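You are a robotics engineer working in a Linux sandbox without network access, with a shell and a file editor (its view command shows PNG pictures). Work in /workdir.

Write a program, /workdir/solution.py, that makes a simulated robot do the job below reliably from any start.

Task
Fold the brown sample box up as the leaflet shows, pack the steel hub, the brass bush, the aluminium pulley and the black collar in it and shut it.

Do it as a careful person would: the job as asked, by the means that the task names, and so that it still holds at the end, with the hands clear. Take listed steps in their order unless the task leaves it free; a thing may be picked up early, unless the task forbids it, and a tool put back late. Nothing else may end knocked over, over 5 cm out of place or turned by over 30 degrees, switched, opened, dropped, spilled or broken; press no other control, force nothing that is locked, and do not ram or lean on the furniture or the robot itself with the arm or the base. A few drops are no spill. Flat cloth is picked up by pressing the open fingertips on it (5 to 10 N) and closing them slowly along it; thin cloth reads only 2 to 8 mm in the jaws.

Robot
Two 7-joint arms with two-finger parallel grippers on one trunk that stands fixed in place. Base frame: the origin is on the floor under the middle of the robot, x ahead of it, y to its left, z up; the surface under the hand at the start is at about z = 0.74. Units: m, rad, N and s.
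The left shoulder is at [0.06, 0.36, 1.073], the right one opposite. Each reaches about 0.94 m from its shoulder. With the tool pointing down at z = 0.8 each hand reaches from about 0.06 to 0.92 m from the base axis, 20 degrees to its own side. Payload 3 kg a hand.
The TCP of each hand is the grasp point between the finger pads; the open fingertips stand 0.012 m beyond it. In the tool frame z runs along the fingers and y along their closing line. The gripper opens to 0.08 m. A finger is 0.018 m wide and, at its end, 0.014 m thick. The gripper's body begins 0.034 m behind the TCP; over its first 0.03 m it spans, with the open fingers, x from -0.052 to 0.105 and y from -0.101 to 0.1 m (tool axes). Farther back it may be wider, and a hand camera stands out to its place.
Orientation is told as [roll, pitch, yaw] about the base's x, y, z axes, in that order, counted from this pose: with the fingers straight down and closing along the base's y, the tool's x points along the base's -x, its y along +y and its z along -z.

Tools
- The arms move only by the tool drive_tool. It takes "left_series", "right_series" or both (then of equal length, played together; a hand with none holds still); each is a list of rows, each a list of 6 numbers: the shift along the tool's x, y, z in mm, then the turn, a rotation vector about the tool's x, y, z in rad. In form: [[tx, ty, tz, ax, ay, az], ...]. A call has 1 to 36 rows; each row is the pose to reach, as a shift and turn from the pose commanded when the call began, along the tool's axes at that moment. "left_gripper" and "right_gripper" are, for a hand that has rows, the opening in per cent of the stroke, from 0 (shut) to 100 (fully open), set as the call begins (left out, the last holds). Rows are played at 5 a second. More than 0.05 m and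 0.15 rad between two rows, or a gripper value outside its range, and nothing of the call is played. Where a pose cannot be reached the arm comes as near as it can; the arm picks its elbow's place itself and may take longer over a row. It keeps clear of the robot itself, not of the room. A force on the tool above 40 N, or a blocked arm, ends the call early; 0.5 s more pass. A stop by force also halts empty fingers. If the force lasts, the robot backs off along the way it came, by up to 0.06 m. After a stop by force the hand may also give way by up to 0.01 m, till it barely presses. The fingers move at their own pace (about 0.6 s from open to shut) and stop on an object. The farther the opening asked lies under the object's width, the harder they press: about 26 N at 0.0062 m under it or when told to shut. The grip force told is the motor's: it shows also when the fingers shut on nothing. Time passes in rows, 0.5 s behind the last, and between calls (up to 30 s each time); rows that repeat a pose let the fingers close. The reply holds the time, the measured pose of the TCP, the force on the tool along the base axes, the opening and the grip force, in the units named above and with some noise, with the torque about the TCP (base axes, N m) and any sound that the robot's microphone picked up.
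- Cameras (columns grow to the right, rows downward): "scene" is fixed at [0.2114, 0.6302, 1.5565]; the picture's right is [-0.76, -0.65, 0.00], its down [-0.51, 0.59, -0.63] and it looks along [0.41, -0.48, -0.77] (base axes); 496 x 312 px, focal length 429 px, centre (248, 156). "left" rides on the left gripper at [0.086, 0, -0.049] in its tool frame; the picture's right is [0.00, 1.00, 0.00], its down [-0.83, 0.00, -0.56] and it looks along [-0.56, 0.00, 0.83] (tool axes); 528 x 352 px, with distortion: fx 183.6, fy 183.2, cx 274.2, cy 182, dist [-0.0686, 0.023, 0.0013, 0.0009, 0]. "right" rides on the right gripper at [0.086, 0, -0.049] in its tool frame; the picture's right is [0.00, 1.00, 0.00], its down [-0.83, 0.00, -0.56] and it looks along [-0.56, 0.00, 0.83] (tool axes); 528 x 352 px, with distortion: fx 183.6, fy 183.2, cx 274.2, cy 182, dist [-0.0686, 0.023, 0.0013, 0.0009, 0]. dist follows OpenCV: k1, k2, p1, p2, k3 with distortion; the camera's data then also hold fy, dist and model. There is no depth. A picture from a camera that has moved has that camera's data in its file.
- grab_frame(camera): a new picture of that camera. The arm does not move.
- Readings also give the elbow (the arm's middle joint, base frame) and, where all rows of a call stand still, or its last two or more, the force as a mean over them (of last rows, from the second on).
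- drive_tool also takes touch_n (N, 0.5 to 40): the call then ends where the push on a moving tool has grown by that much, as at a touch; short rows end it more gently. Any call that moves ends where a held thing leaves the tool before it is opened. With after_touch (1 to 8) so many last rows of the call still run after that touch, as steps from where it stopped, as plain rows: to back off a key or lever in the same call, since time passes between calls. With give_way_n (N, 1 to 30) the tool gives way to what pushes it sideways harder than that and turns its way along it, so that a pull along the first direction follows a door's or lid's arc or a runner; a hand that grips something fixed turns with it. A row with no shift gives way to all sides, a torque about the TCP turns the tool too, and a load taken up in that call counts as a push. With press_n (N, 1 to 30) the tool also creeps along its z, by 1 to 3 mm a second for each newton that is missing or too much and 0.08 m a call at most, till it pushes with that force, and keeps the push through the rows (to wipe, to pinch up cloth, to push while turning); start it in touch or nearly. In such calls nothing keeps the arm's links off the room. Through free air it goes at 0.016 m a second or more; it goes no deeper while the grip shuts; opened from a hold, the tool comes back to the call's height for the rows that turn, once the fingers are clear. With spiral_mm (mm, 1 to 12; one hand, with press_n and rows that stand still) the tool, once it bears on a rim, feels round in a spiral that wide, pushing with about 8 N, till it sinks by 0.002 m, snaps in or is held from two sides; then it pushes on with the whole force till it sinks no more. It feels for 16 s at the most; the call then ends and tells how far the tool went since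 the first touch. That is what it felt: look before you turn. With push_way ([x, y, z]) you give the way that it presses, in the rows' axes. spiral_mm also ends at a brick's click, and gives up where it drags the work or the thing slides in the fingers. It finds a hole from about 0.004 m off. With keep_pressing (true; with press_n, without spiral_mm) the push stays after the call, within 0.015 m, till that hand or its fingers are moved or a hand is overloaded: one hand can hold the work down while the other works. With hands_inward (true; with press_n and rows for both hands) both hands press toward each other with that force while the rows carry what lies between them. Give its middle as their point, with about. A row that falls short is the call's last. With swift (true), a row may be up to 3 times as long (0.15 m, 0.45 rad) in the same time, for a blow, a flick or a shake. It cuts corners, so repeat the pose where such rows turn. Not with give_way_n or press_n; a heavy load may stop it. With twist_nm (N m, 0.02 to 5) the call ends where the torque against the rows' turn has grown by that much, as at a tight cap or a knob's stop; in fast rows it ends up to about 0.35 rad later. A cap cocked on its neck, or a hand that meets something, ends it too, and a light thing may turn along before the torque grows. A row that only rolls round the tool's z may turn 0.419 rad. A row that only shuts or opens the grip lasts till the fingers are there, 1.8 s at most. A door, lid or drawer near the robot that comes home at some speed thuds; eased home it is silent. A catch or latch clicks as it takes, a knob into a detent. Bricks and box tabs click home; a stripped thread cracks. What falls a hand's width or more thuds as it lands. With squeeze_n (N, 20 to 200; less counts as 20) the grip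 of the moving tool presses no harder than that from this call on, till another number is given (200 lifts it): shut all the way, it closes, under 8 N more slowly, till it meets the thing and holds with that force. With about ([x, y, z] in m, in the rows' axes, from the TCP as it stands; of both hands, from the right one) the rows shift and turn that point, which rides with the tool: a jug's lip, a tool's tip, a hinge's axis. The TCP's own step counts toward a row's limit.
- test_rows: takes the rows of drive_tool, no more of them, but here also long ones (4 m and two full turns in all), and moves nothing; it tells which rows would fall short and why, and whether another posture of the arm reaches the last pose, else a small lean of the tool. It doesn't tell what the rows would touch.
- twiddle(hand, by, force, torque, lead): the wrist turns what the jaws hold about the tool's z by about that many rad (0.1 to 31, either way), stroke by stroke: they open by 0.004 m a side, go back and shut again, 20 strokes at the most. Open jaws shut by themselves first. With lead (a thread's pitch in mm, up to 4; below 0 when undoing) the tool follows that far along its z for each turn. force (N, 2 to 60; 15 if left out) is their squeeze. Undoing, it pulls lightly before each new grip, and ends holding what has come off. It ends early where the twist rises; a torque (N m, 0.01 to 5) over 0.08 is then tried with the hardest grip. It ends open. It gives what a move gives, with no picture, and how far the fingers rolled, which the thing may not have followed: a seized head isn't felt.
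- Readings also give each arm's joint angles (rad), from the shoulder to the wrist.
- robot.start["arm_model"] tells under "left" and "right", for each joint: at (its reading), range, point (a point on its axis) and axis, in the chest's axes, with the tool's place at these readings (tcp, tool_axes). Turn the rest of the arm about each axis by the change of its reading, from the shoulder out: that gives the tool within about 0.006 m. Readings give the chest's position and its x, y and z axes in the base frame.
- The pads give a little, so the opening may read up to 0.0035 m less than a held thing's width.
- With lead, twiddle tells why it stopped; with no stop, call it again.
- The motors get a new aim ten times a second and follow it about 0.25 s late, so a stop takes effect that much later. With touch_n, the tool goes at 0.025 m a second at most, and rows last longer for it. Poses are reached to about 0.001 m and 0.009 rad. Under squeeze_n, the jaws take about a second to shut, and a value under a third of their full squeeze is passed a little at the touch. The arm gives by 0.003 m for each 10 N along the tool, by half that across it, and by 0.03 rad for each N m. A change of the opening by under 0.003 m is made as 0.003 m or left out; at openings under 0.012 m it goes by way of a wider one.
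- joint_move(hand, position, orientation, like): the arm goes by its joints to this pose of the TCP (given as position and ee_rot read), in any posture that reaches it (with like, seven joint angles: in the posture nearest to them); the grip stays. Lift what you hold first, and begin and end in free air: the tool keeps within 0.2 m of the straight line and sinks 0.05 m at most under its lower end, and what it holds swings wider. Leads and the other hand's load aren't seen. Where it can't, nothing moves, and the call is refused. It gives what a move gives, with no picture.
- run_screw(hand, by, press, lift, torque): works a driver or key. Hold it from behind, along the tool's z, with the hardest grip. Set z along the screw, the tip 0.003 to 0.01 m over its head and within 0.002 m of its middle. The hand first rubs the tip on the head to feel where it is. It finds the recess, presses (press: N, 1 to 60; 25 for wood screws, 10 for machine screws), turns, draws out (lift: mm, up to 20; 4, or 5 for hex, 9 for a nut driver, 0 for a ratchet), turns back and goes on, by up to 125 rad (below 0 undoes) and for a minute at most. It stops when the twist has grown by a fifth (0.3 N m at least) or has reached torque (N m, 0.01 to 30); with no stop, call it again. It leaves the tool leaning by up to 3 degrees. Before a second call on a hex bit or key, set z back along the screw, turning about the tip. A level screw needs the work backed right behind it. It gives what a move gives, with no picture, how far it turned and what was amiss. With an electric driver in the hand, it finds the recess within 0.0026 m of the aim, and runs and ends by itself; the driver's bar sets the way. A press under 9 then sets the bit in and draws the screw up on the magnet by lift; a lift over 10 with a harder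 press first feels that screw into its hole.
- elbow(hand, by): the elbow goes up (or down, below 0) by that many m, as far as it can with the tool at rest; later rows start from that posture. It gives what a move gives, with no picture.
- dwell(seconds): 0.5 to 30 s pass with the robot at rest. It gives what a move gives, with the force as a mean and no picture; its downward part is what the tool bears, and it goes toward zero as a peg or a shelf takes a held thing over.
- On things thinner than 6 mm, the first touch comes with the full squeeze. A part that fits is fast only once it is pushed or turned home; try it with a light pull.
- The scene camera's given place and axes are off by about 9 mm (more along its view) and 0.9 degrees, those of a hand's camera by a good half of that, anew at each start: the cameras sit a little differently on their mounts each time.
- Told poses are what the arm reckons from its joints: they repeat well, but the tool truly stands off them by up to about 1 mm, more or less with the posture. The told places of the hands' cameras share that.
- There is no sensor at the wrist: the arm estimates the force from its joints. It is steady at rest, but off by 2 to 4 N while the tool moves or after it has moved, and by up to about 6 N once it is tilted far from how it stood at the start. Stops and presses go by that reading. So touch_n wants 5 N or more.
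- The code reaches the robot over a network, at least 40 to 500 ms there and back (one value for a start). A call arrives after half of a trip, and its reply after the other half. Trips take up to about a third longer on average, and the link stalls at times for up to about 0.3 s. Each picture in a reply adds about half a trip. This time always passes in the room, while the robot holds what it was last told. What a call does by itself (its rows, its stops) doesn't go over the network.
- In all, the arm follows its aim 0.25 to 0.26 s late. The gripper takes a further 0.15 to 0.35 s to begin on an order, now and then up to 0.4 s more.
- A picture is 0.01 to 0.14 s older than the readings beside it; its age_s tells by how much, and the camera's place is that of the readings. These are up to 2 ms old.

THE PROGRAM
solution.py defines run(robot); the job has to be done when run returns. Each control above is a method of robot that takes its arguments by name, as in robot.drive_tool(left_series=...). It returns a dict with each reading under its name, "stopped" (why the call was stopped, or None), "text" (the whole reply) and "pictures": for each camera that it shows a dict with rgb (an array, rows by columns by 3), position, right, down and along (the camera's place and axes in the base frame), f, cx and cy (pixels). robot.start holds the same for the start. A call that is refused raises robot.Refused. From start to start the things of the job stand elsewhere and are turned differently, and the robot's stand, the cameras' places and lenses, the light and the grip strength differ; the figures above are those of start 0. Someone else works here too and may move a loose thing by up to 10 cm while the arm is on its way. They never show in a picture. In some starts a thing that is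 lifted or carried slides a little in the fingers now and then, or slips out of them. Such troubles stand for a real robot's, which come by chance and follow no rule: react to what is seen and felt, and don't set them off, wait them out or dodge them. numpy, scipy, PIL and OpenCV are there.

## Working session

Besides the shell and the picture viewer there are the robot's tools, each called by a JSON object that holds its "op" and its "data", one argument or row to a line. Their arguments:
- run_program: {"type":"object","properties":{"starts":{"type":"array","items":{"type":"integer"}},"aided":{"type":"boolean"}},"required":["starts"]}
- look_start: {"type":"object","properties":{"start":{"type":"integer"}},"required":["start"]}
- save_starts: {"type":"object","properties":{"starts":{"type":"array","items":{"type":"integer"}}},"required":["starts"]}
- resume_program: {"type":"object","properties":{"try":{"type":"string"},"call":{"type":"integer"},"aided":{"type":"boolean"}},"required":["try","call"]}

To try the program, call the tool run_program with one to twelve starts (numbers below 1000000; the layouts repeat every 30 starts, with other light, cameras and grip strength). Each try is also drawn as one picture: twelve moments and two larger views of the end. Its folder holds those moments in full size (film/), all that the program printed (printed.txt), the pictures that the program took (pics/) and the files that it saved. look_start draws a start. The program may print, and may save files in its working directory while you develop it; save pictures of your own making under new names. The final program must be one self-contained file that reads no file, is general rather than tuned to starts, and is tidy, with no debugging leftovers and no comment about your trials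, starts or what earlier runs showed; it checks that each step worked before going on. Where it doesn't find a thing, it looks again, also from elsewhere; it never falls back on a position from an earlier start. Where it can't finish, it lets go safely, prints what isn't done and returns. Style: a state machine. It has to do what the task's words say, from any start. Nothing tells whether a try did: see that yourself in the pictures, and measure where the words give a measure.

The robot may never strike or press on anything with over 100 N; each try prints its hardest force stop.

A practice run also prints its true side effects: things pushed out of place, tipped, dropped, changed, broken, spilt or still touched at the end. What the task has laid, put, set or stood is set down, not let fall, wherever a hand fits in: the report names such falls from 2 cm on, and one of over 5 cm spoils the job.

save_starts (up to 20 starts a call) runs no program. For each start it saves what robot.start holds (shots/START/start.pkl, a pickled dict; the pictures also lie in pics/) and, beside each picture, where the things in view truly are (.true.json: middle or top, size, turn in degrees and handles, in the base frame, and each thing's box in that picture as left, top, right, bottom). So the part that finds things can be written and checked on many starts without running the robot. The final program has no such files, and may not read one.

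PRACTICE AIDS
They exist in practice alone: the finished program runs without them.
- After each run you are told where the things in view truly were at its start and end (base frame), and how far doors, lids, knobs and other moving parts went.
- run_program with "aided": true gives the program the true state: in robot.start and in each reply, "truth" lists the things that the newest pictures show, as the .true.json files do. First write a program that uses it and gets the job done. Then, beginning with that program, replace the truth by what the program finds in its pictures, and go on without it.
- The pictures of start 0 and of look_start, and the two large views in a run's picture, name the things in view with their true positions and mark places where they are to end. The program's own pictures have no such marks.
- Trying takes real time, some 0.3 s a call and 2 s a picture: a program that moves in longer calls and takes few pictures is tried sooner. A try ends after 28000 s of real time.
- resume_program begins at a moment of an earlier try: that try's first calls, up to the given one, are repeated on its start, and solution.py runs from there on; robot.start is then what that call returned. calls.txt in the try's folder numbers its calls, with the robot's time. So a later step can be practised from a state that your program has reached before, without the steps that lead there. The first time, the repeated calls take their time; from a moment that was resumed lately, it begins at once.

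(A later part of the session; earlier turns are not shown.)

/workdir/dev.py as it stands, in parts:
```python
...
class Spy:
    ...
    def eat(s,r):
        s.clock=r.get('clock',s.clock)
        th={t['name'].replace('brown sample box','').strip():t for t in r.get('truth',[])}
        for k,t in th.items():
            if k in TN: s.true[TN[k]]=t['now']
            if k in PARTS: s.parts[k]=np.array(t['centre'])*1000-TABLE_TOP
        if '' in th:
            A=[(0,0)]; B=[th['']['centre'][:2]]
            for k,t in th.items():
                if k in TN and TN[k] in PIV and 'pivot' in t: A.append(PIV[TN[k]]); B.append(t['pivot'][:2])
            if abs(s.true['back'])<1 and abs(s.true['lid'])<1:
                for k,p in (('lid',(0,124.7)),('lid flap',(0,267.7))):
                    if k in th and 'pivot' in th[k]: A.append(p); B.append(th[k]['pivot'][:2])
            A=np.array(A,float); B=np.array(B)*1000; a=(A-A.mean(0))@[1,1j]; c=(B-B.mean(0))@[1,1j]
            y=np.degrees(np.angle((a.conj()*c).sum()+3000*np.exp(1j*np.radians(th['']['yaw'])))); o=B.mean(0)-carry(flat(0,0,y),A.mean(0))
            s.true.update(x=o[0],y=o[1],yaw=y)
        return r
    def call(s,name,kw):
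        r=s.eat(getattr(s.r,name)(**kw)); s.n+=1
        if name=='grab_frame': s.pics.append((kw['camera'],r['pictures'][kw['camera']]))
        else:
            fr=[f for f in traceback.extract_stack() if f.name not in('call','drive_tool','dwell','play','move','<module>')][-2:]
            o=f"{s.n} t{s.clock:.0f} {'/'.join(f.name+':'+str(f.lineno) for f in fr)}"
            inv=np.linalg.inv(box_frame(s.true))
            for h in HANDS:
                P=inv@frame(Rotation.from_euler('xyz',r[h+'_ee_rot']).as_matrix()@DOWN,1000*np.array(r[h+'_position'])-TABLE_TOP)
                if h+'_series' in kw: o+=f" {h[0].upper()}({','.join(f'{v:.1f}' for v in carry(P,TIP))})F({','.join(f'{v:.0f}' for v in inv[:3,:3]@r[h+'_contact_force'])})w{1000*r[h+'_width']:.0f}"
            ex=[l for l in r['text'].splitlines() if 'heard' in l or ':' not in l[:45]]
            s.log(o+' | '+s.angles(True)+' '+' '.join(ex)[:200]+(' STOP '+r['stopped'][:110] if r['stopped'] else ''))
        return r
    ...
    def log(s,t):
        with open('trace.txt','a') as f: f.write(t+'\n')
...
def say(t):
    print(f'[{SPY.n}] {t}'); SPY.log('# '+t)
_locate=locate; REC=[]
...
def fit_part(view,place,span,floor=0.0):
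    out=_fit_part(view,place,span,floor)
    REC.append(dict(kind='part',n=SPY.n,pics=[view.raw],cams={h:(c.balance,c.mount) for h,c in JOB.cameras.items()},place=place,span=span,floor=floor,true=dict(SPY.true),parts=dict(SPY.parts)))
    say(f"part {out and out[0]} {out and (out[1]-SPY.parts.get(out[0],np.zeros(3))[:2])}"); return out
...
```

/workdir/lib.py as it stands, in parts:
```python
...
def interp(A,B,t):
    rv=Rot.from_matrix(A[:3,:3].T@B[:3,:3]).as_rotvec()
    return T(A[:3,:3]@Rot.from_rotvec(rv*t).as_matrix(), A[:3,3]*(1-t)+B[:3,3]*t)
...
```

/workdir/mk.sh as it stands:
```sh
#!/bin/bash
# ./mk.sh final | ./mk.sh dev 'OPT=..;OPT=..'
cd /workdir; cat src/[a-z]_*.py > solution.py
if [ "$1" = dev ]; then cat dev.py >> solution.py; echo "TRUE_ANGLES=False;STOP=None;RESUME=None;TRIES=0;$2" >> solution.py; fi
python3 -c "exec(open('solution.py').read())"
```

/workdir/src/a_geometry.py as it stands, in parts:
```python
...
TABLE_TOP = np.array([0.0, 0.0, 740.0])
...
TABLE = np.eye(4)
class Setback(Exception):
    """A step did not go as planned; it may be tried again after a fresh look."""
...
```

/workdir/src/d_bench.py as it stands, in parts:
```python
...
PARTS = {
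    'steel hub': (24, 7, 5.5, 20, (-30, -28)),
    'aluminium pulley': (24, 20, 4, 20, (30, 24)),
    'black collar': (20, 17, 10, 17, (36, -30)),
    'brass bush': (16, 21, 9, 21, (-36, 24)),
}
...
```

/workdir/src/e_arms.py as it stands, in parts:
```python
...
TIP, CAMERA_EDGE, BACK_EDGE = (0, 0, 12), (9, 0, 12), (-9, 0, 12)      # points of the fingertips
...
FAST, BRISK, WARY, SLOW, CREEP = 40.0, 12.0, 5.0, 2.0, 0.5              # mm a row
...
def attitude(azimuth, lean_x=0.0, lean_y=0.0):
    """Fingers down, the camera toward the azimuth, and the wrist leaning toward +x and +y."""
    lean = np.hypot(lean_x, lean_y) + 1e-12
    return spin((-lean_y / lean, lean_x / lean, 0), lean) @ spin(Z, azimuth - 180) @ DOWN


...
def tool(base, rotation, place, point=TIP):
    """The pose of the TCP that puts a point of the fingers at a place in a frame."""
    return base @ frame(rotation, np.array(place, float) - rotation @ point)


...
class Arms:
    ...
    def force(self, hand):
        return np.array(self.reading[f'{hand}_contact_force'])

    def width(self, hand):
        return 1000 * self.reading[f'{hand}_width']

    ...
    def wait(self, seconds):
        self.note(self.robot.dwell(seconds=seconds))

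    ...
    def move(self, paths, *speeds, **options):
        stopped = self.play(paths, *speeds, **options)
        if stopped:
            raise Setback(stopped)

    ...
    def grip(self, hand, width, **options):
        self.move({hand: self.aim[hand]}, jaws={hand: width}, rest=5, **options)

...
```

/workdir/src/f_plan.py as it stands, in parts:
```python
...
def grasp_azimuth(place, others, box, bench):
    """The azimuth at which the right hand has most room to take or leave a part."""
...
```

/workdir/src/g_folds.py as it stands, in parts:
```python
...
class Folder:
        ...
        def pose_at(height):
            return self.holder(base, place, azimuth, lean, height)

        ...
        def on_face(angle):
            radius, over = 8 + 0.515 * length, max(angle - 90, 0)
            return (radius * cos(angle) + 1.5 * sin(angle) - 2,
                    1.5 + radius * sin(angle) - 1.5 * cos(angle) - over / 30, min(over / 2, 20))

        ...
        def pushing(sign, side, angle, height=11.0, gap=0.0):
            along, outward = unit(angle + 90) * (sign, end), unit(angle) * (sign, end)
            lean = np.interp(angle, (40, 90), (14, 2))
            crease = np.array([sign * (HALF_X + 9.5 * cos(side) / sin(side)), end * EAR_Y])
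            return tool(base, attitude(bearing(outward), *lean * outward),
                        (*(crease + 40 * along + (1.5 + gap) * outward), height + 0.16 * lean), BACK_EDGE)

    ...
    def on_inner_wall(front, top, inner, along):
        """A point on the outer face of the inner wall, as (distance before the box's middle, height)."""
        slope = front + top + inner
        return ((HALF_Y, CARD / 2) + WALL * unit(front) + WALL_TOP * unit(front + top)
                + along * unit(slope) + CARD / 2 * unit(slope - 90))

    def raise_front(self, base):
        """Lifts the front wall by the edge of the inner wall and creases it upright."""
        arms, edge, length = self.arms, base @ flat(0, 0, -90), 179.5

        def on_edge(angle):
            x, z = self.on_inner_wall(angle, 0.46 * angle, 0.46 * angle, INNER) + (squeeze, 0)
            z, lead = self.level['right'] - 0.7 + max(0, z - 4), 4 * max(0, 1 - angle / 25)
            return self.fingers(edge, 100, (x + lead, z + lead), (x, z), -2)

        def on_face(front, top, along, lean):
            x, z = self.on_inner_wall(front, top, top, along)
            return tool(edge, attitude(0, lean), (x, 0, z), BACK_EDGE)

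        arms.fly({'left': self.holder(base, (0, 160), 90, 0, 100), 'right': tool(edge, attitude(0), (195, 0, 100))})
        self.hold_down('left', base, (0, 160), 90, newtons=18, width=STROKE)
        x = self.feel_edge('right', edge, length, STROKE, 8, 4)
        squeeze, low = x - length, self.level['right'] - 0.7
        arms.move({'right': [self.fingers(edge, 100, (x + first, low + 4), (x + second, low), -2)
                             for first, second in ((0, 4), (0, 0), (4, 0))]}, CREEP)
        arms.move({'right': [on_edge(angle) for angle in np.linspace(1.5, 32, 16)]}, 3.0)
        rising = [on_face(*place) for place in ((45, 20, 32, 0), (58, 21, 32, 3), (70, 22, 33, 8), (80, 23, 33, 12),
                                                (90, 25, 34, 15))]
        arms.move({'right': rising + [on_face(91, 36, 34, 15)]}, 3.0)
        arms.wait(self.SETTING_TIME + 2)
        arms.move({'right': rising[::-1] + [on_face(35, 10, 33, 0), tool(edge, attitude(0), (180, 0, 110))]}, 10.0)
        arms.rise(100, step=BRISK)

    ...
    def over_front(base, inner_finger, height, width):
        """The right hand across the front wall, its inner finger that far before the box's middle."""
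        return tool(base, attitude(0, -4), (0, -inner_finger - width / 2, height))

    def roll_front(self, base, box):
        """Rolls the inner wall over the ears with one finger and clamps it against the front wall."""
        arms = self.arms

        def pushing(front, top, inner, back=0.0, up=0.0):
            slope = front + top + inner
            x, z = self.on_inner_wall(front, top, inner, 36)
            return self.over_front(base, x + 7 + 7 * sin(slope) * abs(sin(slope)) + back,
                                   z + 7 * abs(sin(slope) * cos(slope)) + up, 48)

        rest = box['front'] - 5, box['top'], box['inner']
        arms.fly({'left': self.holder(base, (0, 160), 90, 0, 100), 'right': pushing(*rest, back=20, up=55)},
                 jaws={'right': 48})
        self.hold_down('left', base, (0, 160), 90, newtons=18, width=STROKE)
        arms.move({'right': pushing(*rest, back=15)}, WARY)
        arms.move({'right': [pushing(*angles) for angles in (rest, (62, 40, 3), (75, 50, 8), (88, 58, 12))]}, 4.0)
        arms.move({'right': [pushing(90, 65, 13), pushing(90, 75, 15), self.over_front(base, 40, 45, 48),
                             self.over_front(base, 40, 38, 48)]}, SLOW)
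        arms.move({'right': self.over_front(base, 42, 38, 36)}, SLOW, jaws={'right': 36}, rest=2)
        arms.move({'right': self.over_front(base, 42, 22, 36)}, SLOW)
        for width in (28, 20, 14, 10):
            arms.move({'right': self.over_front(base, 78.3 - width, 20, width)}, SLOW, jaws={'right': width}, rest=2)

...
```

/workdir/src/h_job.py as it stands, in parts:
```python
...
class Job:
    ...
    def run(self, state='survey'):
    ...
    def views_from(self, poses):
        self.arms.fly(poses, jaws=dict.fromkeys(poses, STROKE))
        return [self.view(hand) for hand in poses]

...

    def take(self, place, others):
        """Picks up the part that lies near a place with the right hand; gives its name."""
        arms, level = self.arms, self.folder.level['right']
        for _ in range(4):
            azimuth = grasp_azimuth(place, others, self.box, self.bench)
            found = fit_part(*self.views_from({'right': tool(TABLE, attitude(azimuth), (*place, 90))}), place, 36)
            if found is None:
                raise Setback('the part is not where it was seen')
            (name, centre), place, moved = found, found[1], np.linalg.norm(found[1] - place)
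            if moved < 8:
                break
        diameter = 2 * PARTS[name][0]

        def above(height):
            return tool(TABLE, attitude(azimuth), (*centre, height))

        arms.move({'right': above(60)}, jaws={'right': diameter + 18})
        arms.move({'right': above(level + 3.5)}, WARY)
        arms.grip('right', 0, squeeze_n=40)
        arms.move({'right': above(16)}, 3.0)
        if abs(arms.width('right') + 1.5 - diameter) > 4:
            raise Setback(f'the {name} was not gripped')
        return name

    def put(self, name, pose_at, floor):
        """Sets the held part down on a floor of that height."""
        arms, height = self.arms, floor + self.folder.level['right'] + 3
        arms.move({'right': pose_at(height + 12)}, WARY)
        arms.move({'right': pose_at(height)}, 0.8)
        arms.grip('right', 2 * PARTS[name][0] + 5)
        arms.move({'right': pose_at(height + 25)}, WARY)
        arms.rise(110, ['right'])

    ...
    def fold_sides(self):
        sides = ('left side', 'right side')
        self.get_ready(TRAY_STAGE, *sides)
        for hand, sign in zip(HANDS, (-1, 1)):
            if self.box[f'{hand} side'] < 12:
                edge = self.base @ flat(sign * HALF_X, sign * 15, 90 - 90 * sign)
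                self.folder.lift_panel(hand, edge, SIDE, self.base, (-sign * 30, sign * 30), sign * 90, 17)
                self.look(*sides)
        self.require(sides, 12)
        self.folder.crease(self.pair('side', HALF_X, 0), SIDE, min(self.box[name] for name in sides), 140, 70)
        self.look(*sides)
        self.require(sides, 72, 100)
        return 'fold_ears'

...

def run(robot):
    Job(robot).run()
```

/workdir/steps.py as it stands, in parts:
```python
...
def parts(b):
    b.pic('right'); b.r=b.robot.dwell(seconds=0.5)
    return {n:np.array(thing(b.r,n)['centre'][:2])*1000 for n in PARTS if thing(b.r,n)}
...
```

```bash
cd /workdir && grep -n "def " steps.py && awk '/^def front/,/^def carry/' steps.py | head -110; for r in 046 048 049 050 051; do echo == $r; cut -c1-200 runs/${r}_start13/printed.txt | tail -22; done
```

```text
3:def parts(b):
6:def freeaz(P,name,p):
12:def park(b,name,xy):
21:def drag(b,G):
23:    def P(F,z): return tip(F,ori(270),[0,-100,z])
28:def look(b):
30:def turn(b,**goal):
41:def force(b,h): return b.F[:3,:3].T@b.r[h+'_contact_force']
42:def lift_side(b,s,top=36,N=12,lean=1):
45:    def W(e,z,lean): return tip(F,ori(az,-s*lean),[s*e,s*15,z],(-9,0,12))
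46:    def Hd(z): return tip(F,ori(s*90,0,s*17),[-s*30,s*30,z],(9,0,12))
56:    def arc(t): return W(e+48.5*(cs(t)-1)+1.5*sn(t), 48.5*sn(t)+1.5*(1-cs(t))-0.5,lean-t/10)
61:def lift_side(b,s,top=38,N=9):
64:    def W(e,z,yaw=0,roll=0,lean=2): return tip(E,rot('z',yaw)@rot('x',roll)@ori(0,-lean),[e,15,z],(-9,0,12))
65:    def Hd(z): return tip(F,ori(s*90,0,s*17),[-s*30,s*30,z],(9,0,12))
66:    def st(): return f"N{s*force(b,w)[0]:.0f} {ang(b.r,k)} | "
78:    def arc(t): return W(e-1+48.5*(cs(t)-1)+1.5*sn(t), 48.5*sn(t)-0.5,-3,2.7)
84:def lift_side(b,s,top=38,N=9,lean=2,up=4):
86:    def Hd(z): return tip(F,ori(s*90,0,s*17),[-s*30,s*30,z],(9,0,12))
88:    def W(e1,z1,e2,z2):
91:    def at(): return (np.linalg.inv(E)@meas(b.r,w)@[-.009,0,.012,1])[:3]*1000
92:    def st():
107:    def arc(t):
112:def angs(b): return ' '.join(f"{k}{ang(b.r,k)}" for k in 'Ls Rs Lf Rf Lb Rb F Top In B Lid Lw Rw Fl'.split() if ang(b.r,k) is not None and abs(ang(b.r,k))>0.9)
113:def sides(b,top=140,wait=20):
115:    def P(e,z,lean):
117:    def PP(l):
120:    def arc(t,sq): return (86.5+48.5*cs(t)+1.5*sn(t)-sq, max(3,48.5*sn(t)-10),0)
121:    def over(t,r=33): return (86.5+r*cs(t)+1.5*sn(t)-2,1.5+r*sn(t)-1.5*cs(t)-max(0,t-90)/30,-min(20,max(0,(t-90)/2)))
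126:def hold(b,h,F,az,x,y,depth=7):
127:    def Hd(z): return tip(F,ori(az),[x,y,z])
130:def ears(b,sy,top=145,wait=10):
132:    def W(sx,t,z=12,gap=0,r=40):
143:def look(b,c='scene'):
145:def ears(b,sy,top=148,wait=10):
147:    def W(sx,t,z=12,gap=0,r=40):
162:def walk(b,w,E,hinge,L,top,N=9,lean=2,up=4,v=0,k='F'):
163:    def W(e1,z1,e2,z2):
166:    def at(): return (np.linalg.inv(E)@meas(b.r,w)@[-.009,0,.012,1])[:3]*1000
167:    def n(): return E[:3,0]@b.r[w+'_contact_force']
168:    def st():
183:    def arc(t):
188:def chain(f,t,i,r,off=1.5):
192:def walk(b,w,E,e0,N=9,lean=2,up=4,v=0,k='F',grip=100):
194:    def W(e1,z1,e2,z2,lean=lean):
197:    def at(): return (np.linalg.inv(E)@meas(b.r,w)@[-.009,0,.012,1])[:3]*1000
198:    def n(): return E[:3,0]@b.r[w+'_contact_force']
199:    def st():
215:def front_up(b):
218:    def edge(f):
220:    def face(f,t,r,lean):
228:def roll(b):
230:    def S(oA,z,w): return tip(F,ori(az,-4),[0,-(oA+w/2),z])
231:    def face(f,t,i,r=36,w=48):
247:def carry(b,G,az=0):
254:def wing(b,s):
256:    def Hd(z): return tip(F,ori(s*90,0,s*15),[-s*25,210,z],(9,0,12))
262:    def arc(t):
266:def wings(b,top=150,wait=10):
268:    def P(e,z,lean):
270:    def PP(l):
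273:    def arc(t,sq): return (82.2+38.8*cs(t)+1.5*sn(t)-sq, max(3,38.8*sn(t)-10),0)
274:    def over(t,r=27): return (82.2+r*cs(t)+1.5*sn(t)-2,1.5+r*sn(t)-1.5*cs(t)-max(0,t-90)/30,-min(20,max(0,(t-90)/2)))
279:def lift(b,w,E,hinge,L,k,grip=100,N=12,up=5,top=48,lean=2):
281:    def W(e1,z1,e2,z2):
284:    def fing(y): return (np.linalg.inv(E)@meas(b.r,w)@[-.009,y,.012,1])[:3]*1000
285:    def n(): return E[:3,0]@b.r[w+'_contact_force']
286:    def st(): return f"{fing(-span/2000)[2]:.1f}/{fing(span/2000)[2]:.1f} N{n():.0f} {ang(b.r,k)} | "
301:        def arc(t):
309:def press(b,h,Hd):
312:def RW(E,x,z,lam=40,off=9): return tip(E,ori(180,lam),[x,0,z],(off,0,12))
313:def prebend(b,top=45):
323:    def arc(t,r=218): return RW(E,76.6+r*cs(t)+1.5*sn(t),1.5+r*sn(t)-1.5*cs(t))
329:def rampfold(b,w,h,E,hinge,Hd,k,top=165,wait=10):
330:    def inner(t,r=30): return RW(E,hinge+r*cs(t)+1.5*sn(t),1.5+r*sn(t)-1.5*cs(t))
331:    def outer(t,r=30): return RW(E,hinge+r*cs(t)+1.5*sn(t),1.5+r*sn(t)-1.5*cs(t),off=-9)
346:def wings2(b,top=165,ss=(-1,1)):
349:        def Hd(z): return tip(F,ori(s*90),[-s*42,208,z])
351:def flap2(b,top=165):
353:    def Hd(z): return tip(F,ori(-90),[0,165,z])
355:def split(M):
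359:def turn(b,**goal):
366:def RC(E,x,z,lam=20): return tip(E,ori(0,lam),[x,0,z],(-9,0,12))
367:def rampfold(b,w,h,E,hinge,Hd,k,top=55,wait=2):
368:    def inner(t,r=28): return RC(E,hinge+r*cs(t)+1.5*sn(t),1.5+r*sn(t)-1.5*cs(t))
369:    def edge(t,z): return RC(E,hinge+38.8*cs(t)+1.5*sn(t)-(38.8*sn(t)-z)*0.364-1,z)
384:def wings2(b,ss=(-1,1)):
387:        def Hd(z): return tip(F,ori(s*90,0,s*12),[-s*30,212,z],(9,0,12))
389:def flap2(b,top=170):
391:    def Hd(z): return tip(F,ori(-90),[0,175,z])
393:def lift(b,w,E,hinge,L,k,grip=100,N=11,up=5,top=48,lean=-0.5,g=5,cyc=2):
395:    def W(e1,z1,e2,z2):
399:    def n(): return E[:3,0]@b.r[w+'_contact_force']
400:    def st(): return f"N{n():.0f} {ang(b.r,k)} | "
413:    def arc(t):
419:def wings1(b):
422:        def Hd(z): return tip(F,ori(s*90,0,s*15),[-s*42,212,z],(9,0,12))
428:def wings(b,top=160,wait=10):
430:    def P(e,z,lean):
432:    def PP(l):
435:    def arc(t,sq): return (82.2+38.8*cs(t)+1.5*sn(t)-sq, max(3,38.8*sn(t)-10),0)
436:    def over(t,r=28): return (82.2+r*cs(t)+1.5*sn(t)-2,1.5+r*sn(t)-1.5*cs(t)-max(0,t-90)/30,-min(20,max(0,(t-90)/2)))
444:def flap(b,top=170,wait=10):
446:    def Hd(z): return tip(F,ori(-90),[0,170,z])
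450:    def over(t,r=28): return RC(E,267.7+r*cs(t)+1.5*sn(t)-2,1.5+r*sn(t)-1.5*cs(t)-max(0,t-90)/30,min(20,max(0,(t-90)/2)))
451:    def arc(t,sq): return RC(E,267.7+38.8*cs(t)+1.5*sn(t)-sq, max(3,38.8*sn(t)-10),0)
460:def lidpt(B,L,s,off=1.5):
463:def raise_lid(b,top=25,wait=10):
473:    def at(B,L,s=126): return RC(E,*lidpt(B,L,s))
479:def pack(b):
492:def shut(b):
494:    def at(B,L,s=115,off=1.5): return RC(E,*lidpt(B,L,s,off),np.interp(L,[50,85],[20,0]))
502:def shut(b):
505:    def at(B,L,s=115,off=1.5): return RC(E,*lidpt(B,L,s,off),np.interp(L,[50,85],[20,0]))
518:def pack(b,names):
530:def wings(b,top=160,wait=10):
532:    def P(e,z,lean):
534:    def PP(l):
537:    def arc(t,sq): return (82.2+38.8*cs(t)+1.5*sn(t)-sq, max(3,38.8*sn(t)-10),0)
538:    def over(t,r=28): return (82.2+r*cs(t)+1.5*sn(t)-2,1.5+r*sn(t)-1.5*cs(t)-max(0,t-90)/30,-min(20,max(0,(t-90)/2)))
544:def flap(b,top=170,wait=10):
546:    def Hd(z): return tip(F,ori(-90),[0,170,z])
550:    def over(t,r=28): return RC(E,267.7+r*cs(t)+1.5*sn(t)-2,1.5+r*sn(t)-1.5*cs(t)-max(0,t-90)/30,min(20,max(0,(t-90)/2)))
551:    def arc(t,sq): return RC(E,267.7+38.8*cs(t)+1.5*sn(t)-sq, max(3,38.8*sn(t)-10),0)
558:def pack(b,names):
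570:def shut(b):
573:    def at(B,L,s=115,off=1.5): return RC(E@T(p=[0,.03,0]),*lidpt(B,L,s,off),20)
574:    def G(y,z): return tip(F,ori(-90,0,-18),[30,y,z],(-9,0,12))
593:def LP(E,B,L,s,off=1.5):
597:def raise_lid(b,top=12,wait=10):
613:def flappt(B,L,f,d,off=1.5):
616:def shut(b):
620:    def G(y,z,l=18): return tip(F,ori(-90,0,-l),[0,y,z],(-9,0,12))
634:def shut2(b):
637:    def G(y,z,l=18): return tip(F,ori(-90,0,-l),[0,y,z],(-9,0,12))
646:def shut(b):
649:    def G(y,z,l=18,c=-9): return tip(F,ori(-90,0,-l),[0,y,z],(c,0,12))
663:def servo(b,n=2,step=0.001,**goal):
671:def shut(b):
673:    def fork(B,L,s,gap=0):
676:    def astride(L,gap=0):
680:    def G(y,z,l=18,c=-9): return tip(F,ori(-90,0,-l),[0,y,z],(c,0,12))
def front_up(b):
    F=b.F
    W,de,z0=walk(b,'right',F@T(rot('z',-90)),179,N=7)
    def edge(f):
        p=chain(f,.46*f,.46*f,47.7); k=max(0,1-f/25)*4; return W(p[0]+de+k,z0+max(0,p[1]-4)+k,p[0]+de,z0+max(0,p[1]-4))
    def face(f,t,r,lean):
        p=chain(f,t,t,r); return W(*p,*p,-lean)
    b.go(right=[edge(f) for f in np.linspace(1.5,32,16)],step=0.003); lg(b,'a')
    b.go(right=[face(45,20,32,0)],step=0.003); lg(b,'b')
    b.go(right=[face(58,21,32,3),face(70,22,33,8),face(80,23,33,12),face(90,25,34,15)],step=0.003); lg(b,'d')
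    b.go(right=[face(91,36,34,15)],step=0.003); lg(b,'e'); b.r=b.robot.dwell(seconds=12)
    b.go(right=[face(90,25,34,15),face(70,22,33,8),face(45,15,33,0),face(35,10,33,0)],step=0.01); lg(b,'rest')
    b.go(right=W(170,120,170,120))
def roll(b):
    F=b.F; az=0
    def S(oA,z,w): return tip(F,ori(az,-4),[0,-(oA+w/2),z])
    def face(f,t,i,r=36,w=48):
        p=chain(f,t,i,r); a=f+t+i; return S(p[0]+7+7*sn(a)*abs(sn(a)),p[1]+7*abs(sn(a)*cs(a)),w)
    p=chain(50,33,1,34)
    turn(b,left=tip(F,ori(90),[0,160,80]),right=S(p[0]+34,120,48))
    Hd=hold(b,'left',F,90,0,160)
    b.air(right=S(p[0]+30,p[1],48),right_gripper=60)
    b.go(right=[face(52,33,2),face(62,40,3),face(75,50,8),face(88,58,12)],step=0.004); lg(b,'a')
    b.go(right=[face(90,65,13),face(90,75,15)],step=0.002); lg(b,'b')
    b.go(right=[S(40,45,48)],step=0.002); lg(b,'c')
    b.go(right=[S(40,38,48)],step=0.002); lg(b,'d')
    b.go(right=[S(42,38,36)],right_gripper=45,step=0.002,hold=2); lg(b,'e')
    b.go(right=[S(42,22,36)],step=0.002); lg(b,'f')
    for w in (28,20,14,9):
        b.go(right=[S(78.1-w,20,w)],right_gripper=w/0.8,step=0.002,hold=2); lg(b,f"w{w} {b.r['right_width']} {b.r['right_finger_force']}")
    b.go(right=[S(68.5,20,9.6)],right_gripper=0,hold=3); lg(b,f"shut {b.r['right_width']} {b.r['right_finger_force']}")
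    b.go(right=[S(68.5,20,9.6)],right_gripper=50,hold=3); b.go(right=S(68.5,100,9.6),left=[Hd(80)]); lg(b,'rest')
def carry(b,G,az=0):
== 046
[1]  L(-128.5,-0.4,79.9)F[0,-2,-2] R(128.7,0.2,80.2)F[-1,3,0] | box[0.522,0.053,0.742] y-25.0 t0 Rs=83.5 Ls=83.4 Rb=-0.9 Lf=-1.0 Lb=-0.9 Rf=-1.0
[6] hold L(-0.1,159.9,2.8)F[-6,0,22] R(109.0,-113.8,79.4)F[-2,2,0] | box[0.522,0.053,0.742] y-25.0 t0 Rf=-1.0 Rb=-0.9 Lb=-0.9 Rs=83.5
Rs76.5 Rf136.7 [-1. -0.  0.] | 
Ls79.3 Lf139.3 Rf81.3 [-0. -0.  1.] | 
rest Ls79.2 Lf82.8 Rf81.3
[20] hold L(108.7,112.8,79.0)F[1,-2,1] R(-0.4,-115.6,3.3)F[-7,-5,30] | box[0.522,0.053,0.742] y-25.0 t0 Rb=-0.9 Lf=82.8 Rf=81.3 Rs=75.9 Ls=79.2 Lb=-0.9
Ls79.2 Rs78.0 Lf82.8 Rf81.3 Rb140.3 [-1.  1.  0.] | 
Ls80.1 Rs77.6 Lf82.8 Rf81.3 Lb141.1 Rb82.9 [ 2.  0. -1.] | 
rest Ls78.3 Rs77.6 Lf82.8 Rf81.3 Lb84.0 Rb82.9
[35] hold L(-0.0,40.2,2.7)F[-4,1,22] R(-0.5,-190.7,78.2)F[-1,3,0] | box[0.523,0.053,0.741] y-25.0 t0 Lb=84.0 Rb=82.9 Ls=78.3 Rs=77.6 Top=0.5 Lf=82.8 Rf=81.3
185.4,0.9 N-1 0.0 | 181.6,1.0 N9 0.0 | 181.1,2.8 N7 1.7 | 162.3,57.4 N3 23.5 |  Ls78.3 Rs77.6 Lf82.8 Rf81.3 Lb84.0 Rb82.9 F23.5 Top11.3 In10.2
[45] rest L(1.6,40.8,2.7)F[0,2,21] R(0.1,-200.2,49.0)F[0,3,0] | box[0.524,0.053,0.741] y-25.0 t0 Lb=84.0 Rb=82.9 Ls=78.3 Rs=77.6 F=5.2 Lf=82.8 Rf=81.3
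== 048
[340.1] hold L(0.2,52.1,2.7)F[-4,2,20] R(-1.5,-189.7,81.0)F[-1,1,1] | box[0.523,0.053,0.741] y-25.0 t0 Rb=82.9 Lb=84.0 Rs=77.6 Ls=78.3 Top=0.5 Lf=82.8 Rf=81.3
185.4,1.6 N-1 0.0 | 181.1,1.4 N10 -0.0 | 180.9,2.5 N7 1.4 | 
[360.7] a L(1.8,53.3,2.7)F[2,2,18] R(-1.0,-152.8,70.5)F[-4,-4,1] | box[0.524,0.054,0.741] y-25.0 t0 In=14.0 Top=24.2 Rb=82.9 Lb=84.0 F=27.3 Rs=77.6 Ls=78.3 Lf=82.8 Rf=81.3
[363.2] b L(1.8,53.3,2.7)F[2,2,18] R(-1.0,-127.3,73.8)F[-1,-2,1] | box[0.524,0.054,0.741] y-25.0 t0 In=11.0 Top=48.9 Rb=82.9 Lb=84.0 F=31.1 Lf=82.8 Rf=81.3 Rs=77.6 Ls=78.3
[368.6] d L(1.8,53.2,2.7)F[2,2,18] R(-0.2,-57.7,77.7)F[-2,0,3] | box[0.524,0.054,0.741] y-25.0 t0 In=8.4 Top=45.2 F=85.5 Rb=82.9 Lb=84.0 Lf=91.7 Rf=92.3 Rs=77.7 Ls=78.3
[370.5] e L(1.9,53.1,2.7)F[2,1,18] R(0.0,-48.1,66.5)F[0,1,7] | box[0.524,0.053,0.741] y-25.0 t0 In=12.4 Top=57.6 F=87.8 Rb=82.9 Lb=84.0 Lf=98.4 Rf=99.0 Rs=80.3 Ls=80.6
[386.6] rest L(2.0,52.8,2.7)F[1,1,19] R(-0.7,-150.1,61.0)F[0,3,1] | box[0.524,0.053,0.741] y-25.0 t0 In=1.5 Top=32.8 Rb=82.9 Lb=84.0 F=50.0 Lf=82.8 Rs=80.5 Ls=80.8 Rf=81.3
[389.0]  L(0.1,52.6,79.5)F[1,-2,0] R(0.2,-178.8,121.3)F[0,2,0] | box[0.524,0.053,0.742] y-25.0 t0 Lb=84.0 Rb=82.9 In=1.5 Top=32.8 Ls=80.8 Rs=80.5 F=49.9 Lf=82.8 Rf=81.3
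== 049
[406.7] a L(1.3,159.6,2.7)F[-4,0,19] R(-0.2,-74.7,71.4)F[-4,-6,6] | box[0.525,0.053,0.743] y-25.0 t1 Top=46.6 In=18.9 F=91.7 B=1.2 Lf=98.8 Rf=98.8 Rb=82.9 Lb=84.0
[409.6] b L(1.4,159.9,2.7)F[-2,0,18] R(-0.2,-66.3,55.7)F[-2,-3,12] | box[0.525,0.053,0.741] y-25.0 t0 Top=45.9 In=44.5 F=91.4 Lf=97.9 Rf=97.9 Rb=82.9 Lb=84.0
[411.1] c L(1.4,159.9,2.7)F[-2,0,18] R(-0.2,-63.7,48.9)F[-3,0,13] | box[0.525,0.053,0.741] y-25.0 t0 Top=39.8 In=64.1 F=91.1 Lf=96.1 Rf=96.1 Rb=82.9 Lb=84.0
[412.6] d L(1.4,159.9,2.7)F[-3,0,18] R(-0.7,-64.0,40.5)F[-1,0,7] | box[0.525,0.053,0.741] y-25.0 t0 Top=50.2 In=66.9 F=90.8 Lf=94.3 Rf=94.3 Rb=82.9 Lb=84.0
[414.1] e L(1.4,159.9,2.7)F[-3,0,18] R(-0.7,-60.7,38.6)F[0,-1,4] | box[0.525,0.053,0.742] y-25.0 t0 In=67.5 Top=55.7 F=87.5 Lf=90.3 Rf=90.3 Rb=82.9 Lb=84.0 Ls=85.1
[416.4] f L(1.4,159.9,2.7)F[-3,0,18] R(-0.9,-60.2,22.6)F[-1,1,6] | box[0.525,0.053,0.741] y-25.0 t0 In=81.2 F=88.1 Top=59.9 Lf=90.0 Rf=90.0 Rb=82.9 Lb=84.0 Ls=86.3
[418.6] w28 0.0282 0.9 L(1.6,160.0,2.7)F[-3,1,18] R(-1.3,-64.8,20.2)F[0,2,3] | box[0.525,0.053,0.742] y-25.0 t0 In=92.8 F=88.0 Top=60.0 Lf=89.4 Rf=89.4 Rb=82.9 Lb=84.0 Ls=87.3
[420.0] w20 0.0208 2.4 L(1.6,160.0,2.7)F[-3,1,19] R(-0.9,-68.2,19.6)F[2,6,0] | box[0.525,0.053,0.742] y-25.0 t0 In=102.3 F=88.8 Top=60.3 Lf=89.5 Rf=89.5 Rb=82.9 Lb=84.0
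[421.5] w14 0.0146 1.8 L(1.6,159.8,2.7)F[-3,0,19] R(-0.7,-70.0,20.2)F[3,6,0] | box[0.525,0.053,0.742] y-25.0 t1 In=109.7 F=89.5 Top=61.1 Lf=89.6 Rf=89.6 Rb=82.9 Lb=84.0
[423.7] w9 0.0104 2.6 L(2.1,158.8,2.7)F[-2,0,18] R(-0.5,-73.6,19.7)F[3,8,-1] | box[0.525,0.052,0.743] y-25.0 t0 In=118.8 F=90.5 Top=60.5 Lid=1.8 Lf=90.0 B=-1.6 Rf=90.0 Rb=82.9 Lb=84.0
[425.2] shut 0.009 26.9 L(2.2,158.6,2.7)F[-2,0,18] R(-0.5,-73.4,19.1)F[0,7,2] | box[0.525,0.052,0.743] y-25.0 t0 In=119.0 F=90.5 Top=60.5 Lid=1.4 Lf=90.0 B=-1.4 Rf=90.0 Rb=82.9 Lb=84.0
[428.5] rest L(0.3,159.0,80.8)F[1,-1,-1] R(-0.7,-73.5,99.7)F[-1,1,0] | box[0.524,0.05,0.742] y-25.0 t0 In=67.4 Top=34.4 F=52.4 Lf=82.9 Rf=82.7 Lb=83.7 Rb=82.6 Ls=83.8
== 050
[426.8] 0.0101 1.4 L(0.7,159.0,2.8)F[-2,0,18] R(-2.5,-73.9,17.4)F[1,6,2] | box[0.525,0.052,0.742] y-25.0 t0 In=119.0 F=90.5 Top=60.2 Lid=1.2 Lf=90.0 B=-1.5 Rf=90.0 Rb=82.9 Lb=84.0 Ls=88.0
[428.5] 0.0099 1.6 L(0.7,159.0,2.8)F[-3,0,18] R(-2.3,-73.3,14.3)F[1,4,3] | box[0.525,0.052,0.742] y-25.0 t0 F=90.5 In=118.9 Top=60.0 Lid=1.2 Lf=90.0 B=-1.5 Rf=90.0 Rb=82.9 Lb=84.0 Ls=88.0
[430.1] 0.0101 1.8 L(0.7,159.0,2.8)F[-2,0,18] R(-2.5,-73.8,11.8)F[1,5,4] | box[0.525,0.052,0.742] y-25.0 t0 F=90.5 In=119.4 Top=60.1 Lid=1.1 Lf=90.0 B=-1.5 Rf=90.0 Rb=82.9 Lb=84.0 Ls=88.0
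[431.4] 0.0099 1.9 L(0.7,159.0,2.8)F[-2,0,18] R(-1.8,-73.7,10.2)F[0,5,4] | box[0.525,0.052,0.742] y-25.0 t0 F=90.5 In=119.4 Top=60.0 Lid=1.1 Lf=90.0 B=-1.4 Rf=90.0 Rb=82.9 Lb=84.0 Ls=88.0
[432.7] 0.0099 0.8 L(0.7,159.0,2.8)F[-2,0,18] R(-2.0,-73.6,9.3)F[0,4,7] | box[0.525,0.052,0.742] y-25.0 t0 F=90.5 In=119.3 Top=60.1 Lid=0.8 Lf=90.0 B=-1.0 Rf=90.0 Rb=82.9 Lb=84.0 Ls=88.0
[433.8] 0.0098 0.8 L(0.7,159.0,2.8)F[-2,0,18] R(-2.0,-73.3,9.3)F[-1,4,10] | box[0.525,0.052,0.742] y-25.0 t0 F=90.5 In=118.8 Top=60.4 Lf=90.0 Rf=90.0 Rb=82.9 Lb=84.0 Ls=88.0
[434.9] 0.0098 0.7 L(0.8,159.0,2.8)F[-2,0,18] R(-2.1,-73.2,9.1)F[-2,3,12] | box[0.525,0.052,0.742] y-25.0 t0 F=90.5 In=117.4 Top=61.8 Lf=90.0 Rf=90.0 Rb=82.9 Lb=84.0 Ls=88.0
[436.7] 0.0099 0.9 L(0.8,159.0,2.8)F[-2,0,18] R(-1.9,-73.0,8.7)F[-2,2,12] | box[0.525,0.052,0.742] y-25.0 t0 F=90.4 In=111.6 Top=67.7 Lf=90.0 Rf=90.0 Rb=82.9 Lb=84.0 Ls=88.3
[438.6] shut 0.0091 26.5 L(0.8,158.9,2.8)F[-2,-1,18] R(-2.0,-73.2,8.6)F[-2,2,12] | box[0.525,0.052,0.742] y-25.0 t0 F=90.0 In=111.3 Top=68.8 Lf=89.6 Rf=89.6 Rb=82.9 Lb=84.0 Ls=88.3
SHORT 11 right 0.006 0.006 4 [-0.007, 0.731, 0.635, 2.114, -0.958, 0.571, -1.351]
SHORT 12 left 0.0083 0.002 2 [-0.054, 0.456, 0.333, 2.187, -0.281, 0.539, -1.524]
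[442.6] rest L(-1.1,159.7,74.7)F[1,-1,0] R(-2.6,-74.0,99.3)F[-1,2,-2] | box[0.518,0.037,0.815] y-25.0 t6 In=92.3 F=84.1 Top=37.8 Lid=-0.8 Lf=89.0 Rf=89.0 B=-2.0 Ls=87.0 Rs=87.0 Rb=82.7
== 051
left_position: [0.5934, 0.1961, 0.7548]
left_ee_rot: [0.0, 0.0, -2.015]
left_contact_force: [-0.6, -0.3, 16.9]
left_ft_torque: [0.15, 0.29, 0.09]
left_width: 0.08
left_finger_force: 0.2
left_joint angles: [0.017, 0.632, 0.246, 2.131, -0.361, 0.419, -1.466]
left_elbow: [0.3109, 0.335, 1.2809]
right_position: [0.4917, -0.0124, 0.7594]
right_ee_rot: [-0.002, 0.068, 2.702]
right_contact_force: [-4.6, -0.7, 28.1]
right_ft_torque: [-0.06, 0.27, -0.11]
right_width: 0.0106
right_finger_force: 4.5
right_joint angles: [-0.002, 0.738, 0.63, 2.107, -0.962, 0.572, -1.349]
right_elbow: [0.322, -0.312, 1.2621]
right joints allow a turn about the tool's z of: [4.712, -2.443]
chest position: [-0.001, -0.0002, 1.073]
chest axes: [[1.0, 0.0, 0.0009], [0.0, 1.0, 0.0001], [-0.0009, -0.0001, 1.0]]
[438.6] shut 0.0094 27.0 L(0.9,159.1,2.8)F[0,0,16] R(-2.0,-73.3,7.3)F[-5,-3,30] | box[0.525,0.052,0.742] y-25.0 t0 F=89.9 In=98.4 Top=82.2 Rf=89.6 Rb=82.9 Lb=84.0 Ls=88.9 Rs=88.9
SHORT 10 left 0.0086 0.003 1 [-0.054, 0.454, 0.333, 2.189, -0.283, 0.539, -1.524]
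[441.4] rest L(-0.8,159.3,74.4)F[0,-1,0] R(-1.9,-74.2,98.6)F[-1,3,0] | box[0.525,0.053,0.742] y-25.0 t0 Top=81.7 In=97.4 F=89.5 Rf=89.6 Lb=84.0 Rb=82.9 Ls=88.9 Rs=88.9
```

View /workdir/runs/080_start1/film/10_772s.png

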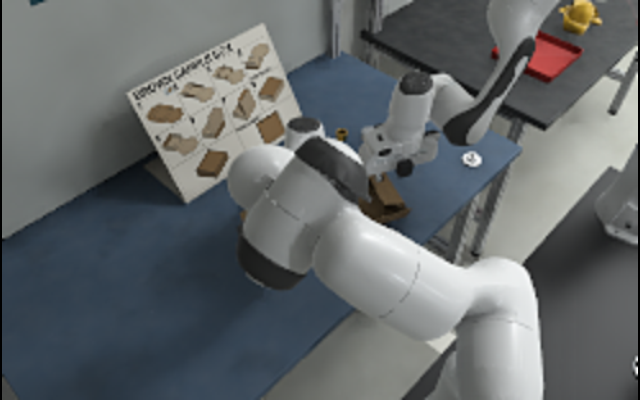

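```bash
cd /workdir && grep -n "crease:" runs/080_start1/trace.txt | sed 's/\(left\|right\) joints allow.*//' | cut -c1-170; cut -c1-170 runs/041_start13/printed.txt | tail -8; cat eye.py; ls v
```

```text
178:199 t453 crease:907/fly:631 L(-149.5,0.2,79.8)F(0,-0,1)w70 R(150.9,0.3,79.9)F(-1,2,-1)w70 |  
179:200 t458 fold_sides:1335/crease:909 L(-143.6,0.6,8.0)F(-0,1,1)w70 R(143.8,0.9,7.8)F(1,1,-2)w70 |  
180:201 t466 fold_sides:1335/crease:910 L(-125.6,0.8,27.8)F(-5,1,0)w70 R(121.6,0.5,29.4)F(4,-1,-1)w70 | Ls52 Rs59 
181:202 t468 fold_sides:1335/crease:910 L(-121.5,0.3,31.3)F(-4,1,1)w70 R(115.6,0.5,32.7)F(4,1,0)w70 | Ls58 Rs67 
182:203 t474 fold_sides:1335/crease:911 L(-71.9,0.4,21.4)F(-8,2,6)w70 R(70.9,0.9,23.0)F(6,-1,6)w70 | Ls138 Rs137 Lf-2 Rf-2 Lb-2 Rb-2 
183:204 t486 crease:912/wait:569 | Ls139 Rs140 Lf-7 Rf-7 Lb-7 Rb-7 
184:205 t492 fold_sides:1335/crease:913 L(-139.6,0.5,89.2)F(0,0,-0)w70 R(137.7,1.9,89.2)F(-0,1,-2)w70 | Ls83 Rs83 Lf-1 Rf-1 Lb-1 Rb-1 
90 0: 59.4,63.5 N6 t0 | 90.7,90.7 N6 t0 | rest 45.1,45.6 N-3 t0 | 45.1,45.6 N-3 t0 | 
[13] d L(-150.8,0.3,24.7)F[1,-1,-1] R(150.9,0.5,23.7)F[-1,2,1] | box[0.513,0.057,0.742] y-25.0 t0 Rs=45.6 Ls=45.1
90 15: 63.4,67.1 N2 t1 | 92.3,91.9 N5 t0 | 92.6,93.0 N5 t0 | rest 53.8,54.0 N-2 t0 | 53.8,54.0 N-2 t0 | 
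[19] d L(-150.6,0.4,29.8)F[-1,-1,0] R(149.7,0.3,29.5)F[0,1,2] | box[0.512,0.057,0.742] y-25.0 t0 Rs=54.0 Ls=53.8
120 0: 65.3,66.5 N1 t0 | 122.8,123.8 N3 t0 | rest 63.6,63.9 N-3 t0 | 63.6,63.9 N-3 t0 | 
120 15: 123.2,124.6 N2 t0 | 123.5,125.0 N1 t0 | rest 73.1,74.0 N-3 t0 | 73.1,74.0 N-3 t0 | 
140 0: 138.5,138.1 N5 t0 | rest 77.9,78.4 N-1 t0 | 77.9,78.4 N-1 t0 | 
160 0: 146.0,145.0 N11 t0 | rest 83.8,83.9 N-2 t0 | 83.8,83.9 N-2 t0 | 
import glob
exec(''.join(open(f).read() for f in sorted(glob.glob('/workdir/src/[a-f]_*.py'))))
a.png
all.png
all0.png
all1.png
all2.png
avg.npy
b.png
blank.png
cal.py
col.py
lay0.png
lay1.png
ov.png
ov.py
p.png
parts.py
parts2.py
plan.png
plan.py
rec.png
s0_left.png
s0_right.png
s0_scene.png
showrec.py
```

```bash
cd /workdir && python3 - <<'E'
import re
def sub(f,a,b,n=1):
    s=open(f).read(); assert a in s,(f,a); open(f,'w').write(s.replace(a,b,n))
g='src/g_folds.py'; h='src/h_job.py'
sub(g,'''        def on_face(front, top, along, lean):
            x, z = self.on_inner_wall(front, top, top, along)
            return tool(edge, attitude(0, lean), (x, 0, z), BACK_EDGE)
''','''        def on_face(*angles):
            x, z = self.on_inner_wall(*angles, 32)
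            return tool(edge, attitude(0, np.interp(sum(angles), (90, 130), (0, 15))), (x, 0, z), BACK_EDGE)
''')
sub(g,'''        rising = [on_face(*place) for place in ((45, 20, 32, 0), (58, 21, 32, 3), (70, 22, 33, 8), (80, 23, 33, 12),
                                                (90, 25, 34, 15))]
        arms.move({'right': rising + [on_face(91, 36, 34, 15)]}, 3.0)
        arms.wait(self.SETTING_TIME + 2)
        arms.move({'right': rising[::-1] + [on_face(35, 10, 33, 0), tool(edge, attitude(0), (180, 0, 110))]}, 10.0)
''','''        arms.move({'right': [on_face(27, top, 12) for top in (46, 57, 68, 80)]}, SLOW)
        arms.wait(self.SETTING_TIME)
        rising = [on_face(*angles) for angles in ((40, 68, 10), (55, 59, 8), (70, 57, 8), (83, 56, 8))]
        arms.move({'right': rising}, 3.0)
        arms.wait(self.SETTING_TIME)
        arms.move({'right': [on_face(70, 50, 0), on_face(55, 45, 0), on_face(40, 35, 0),
                             tool(edge, attitude(0), (150, 0, 110))]}, 10.0)
''')
sub(g,'''        arms.move({'right': [pushing(*angles) for angles in (rest, (62, 40, 3), (75, 50, 8), (88, 58, 12))]}, 4.0)
        arms.move({'right': [pushing(90, 65, 13), pushing(90, 75, 15), self.over_front(base, 40, 45, 48),
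                             self.over_front(base, 40, 38, 48)]}, SLOW)
''','''        arms.move({'right': [pushing(*angles) for angles in (rest, (62, 53, 6), (75, 59, 10), (84, 64, 12))]}, 4.0)
        arms.move({'right': [pushing(86, 77, 16)]}, SLOW)
        arms.move({'right': [self.over_front(base, 41, 45, 48), self.over_front(base, 41, 38, 48)]}, SLOW)
''')
sub(h,"min(self.box[name] for name in sides), 140, 70)","min(self.box[name] for name in sides), 148, 70)")
a=open(h).read(); i=a.index("    def take(self"); j=a.index("    def put(self")
a=a[:i]+'''    def take(self, place, others):
        """Picks up the part that lies near a place with the right hand; gives its name."""
        arms = self.arms
        for _ in range(5):
            azimuth = grasp_azimuth(place, others, self.box, self.bench)
            found = fit_part(*self.views_from({'right': tool(TABLE, attitude(azimuth), (*place, 90))}), place, 36)
            if found is None:
                raise Setback('the part is not where it was seen')
            (name, place), moved = found, np.linalg.norm(found[1] - place)
            if moved < 8 and self.grasp(name, lambda height: tool(TABLE, attitude(azimuth), (*place, height))):
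                return name
        raise Setback(f'the {name} could not be gripped')

    def grasp(self, name, pose_at):
        """Closes the right hand on a part and lifts it a little; if that fails, leaves it and gives False."""
        arms, diameter = self.arms, 2 * PARTS[name][0]
        arms.move({'right': pose_at(60)}, jaws={'right': diameter + 18})
        arms.move({'right': pose_at(11)}, WARY)
        if arms.force('right')[2] < 10:
            arms.move({'right': pose_at(self.folder.level['right'] + 3.5)}, SLOW)
            arms.grip('right', 0, squeeze_n=40)
            if abs(arms.width('right') + 1.5 - diameter) < 3:
                arms.move({'right': pose_at(16)}, 3.0)
                return True
            arms.grip('right', diameter + 18)
        arms.move({'right': pose_at(60)}, WARY)
        return False

'''+a[j:]
open(h,'w').write(a)
d='dev.py'
sub(d,"""if 'heard' in l or ':' not in l[:45]]""","""if ('heard' in l or ':' not in l[:45]) and 'joints allow' not in l]""")
sub(d,"""            if k in PARTS: s.parts[k]=np.array(t['centre'])*1000-TABLE_TOP""","""            if k in PARTS:
                p=np.array(t['centre'])*1000-TABLE_TOP
                if k in s.parts and np.linalg.norm(p-s.parts[k])>4: s.log(f"   {k} -> {p}")
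                s.parts[k]=p""")
sub(d,"""    print(f'[{SPY.n}] {t}'); SPY.log('# '+t)""","""    SPY.log(f'# [{SPY.n}] '+t)
    if t[:2] in('==','en'): print(f'[{SPY.n}] {t}')""")
sub(d,"def run(robot):\n","def print(*a,_p=print):\n    _p(*a)\n    if str(a[0])[:3] in('Set','Not'): SPY.log('!! '+' '.join(map(str,a)))\ndef run(robot):\n")
sub(d,"def print(*a,_p=print):","import builtins\ndef print(*a,_p=builtins.print):")
E
./mk.sh dev 'TRUE_ANGLES=True;TRIES=2'
```

```text
(no output)
```

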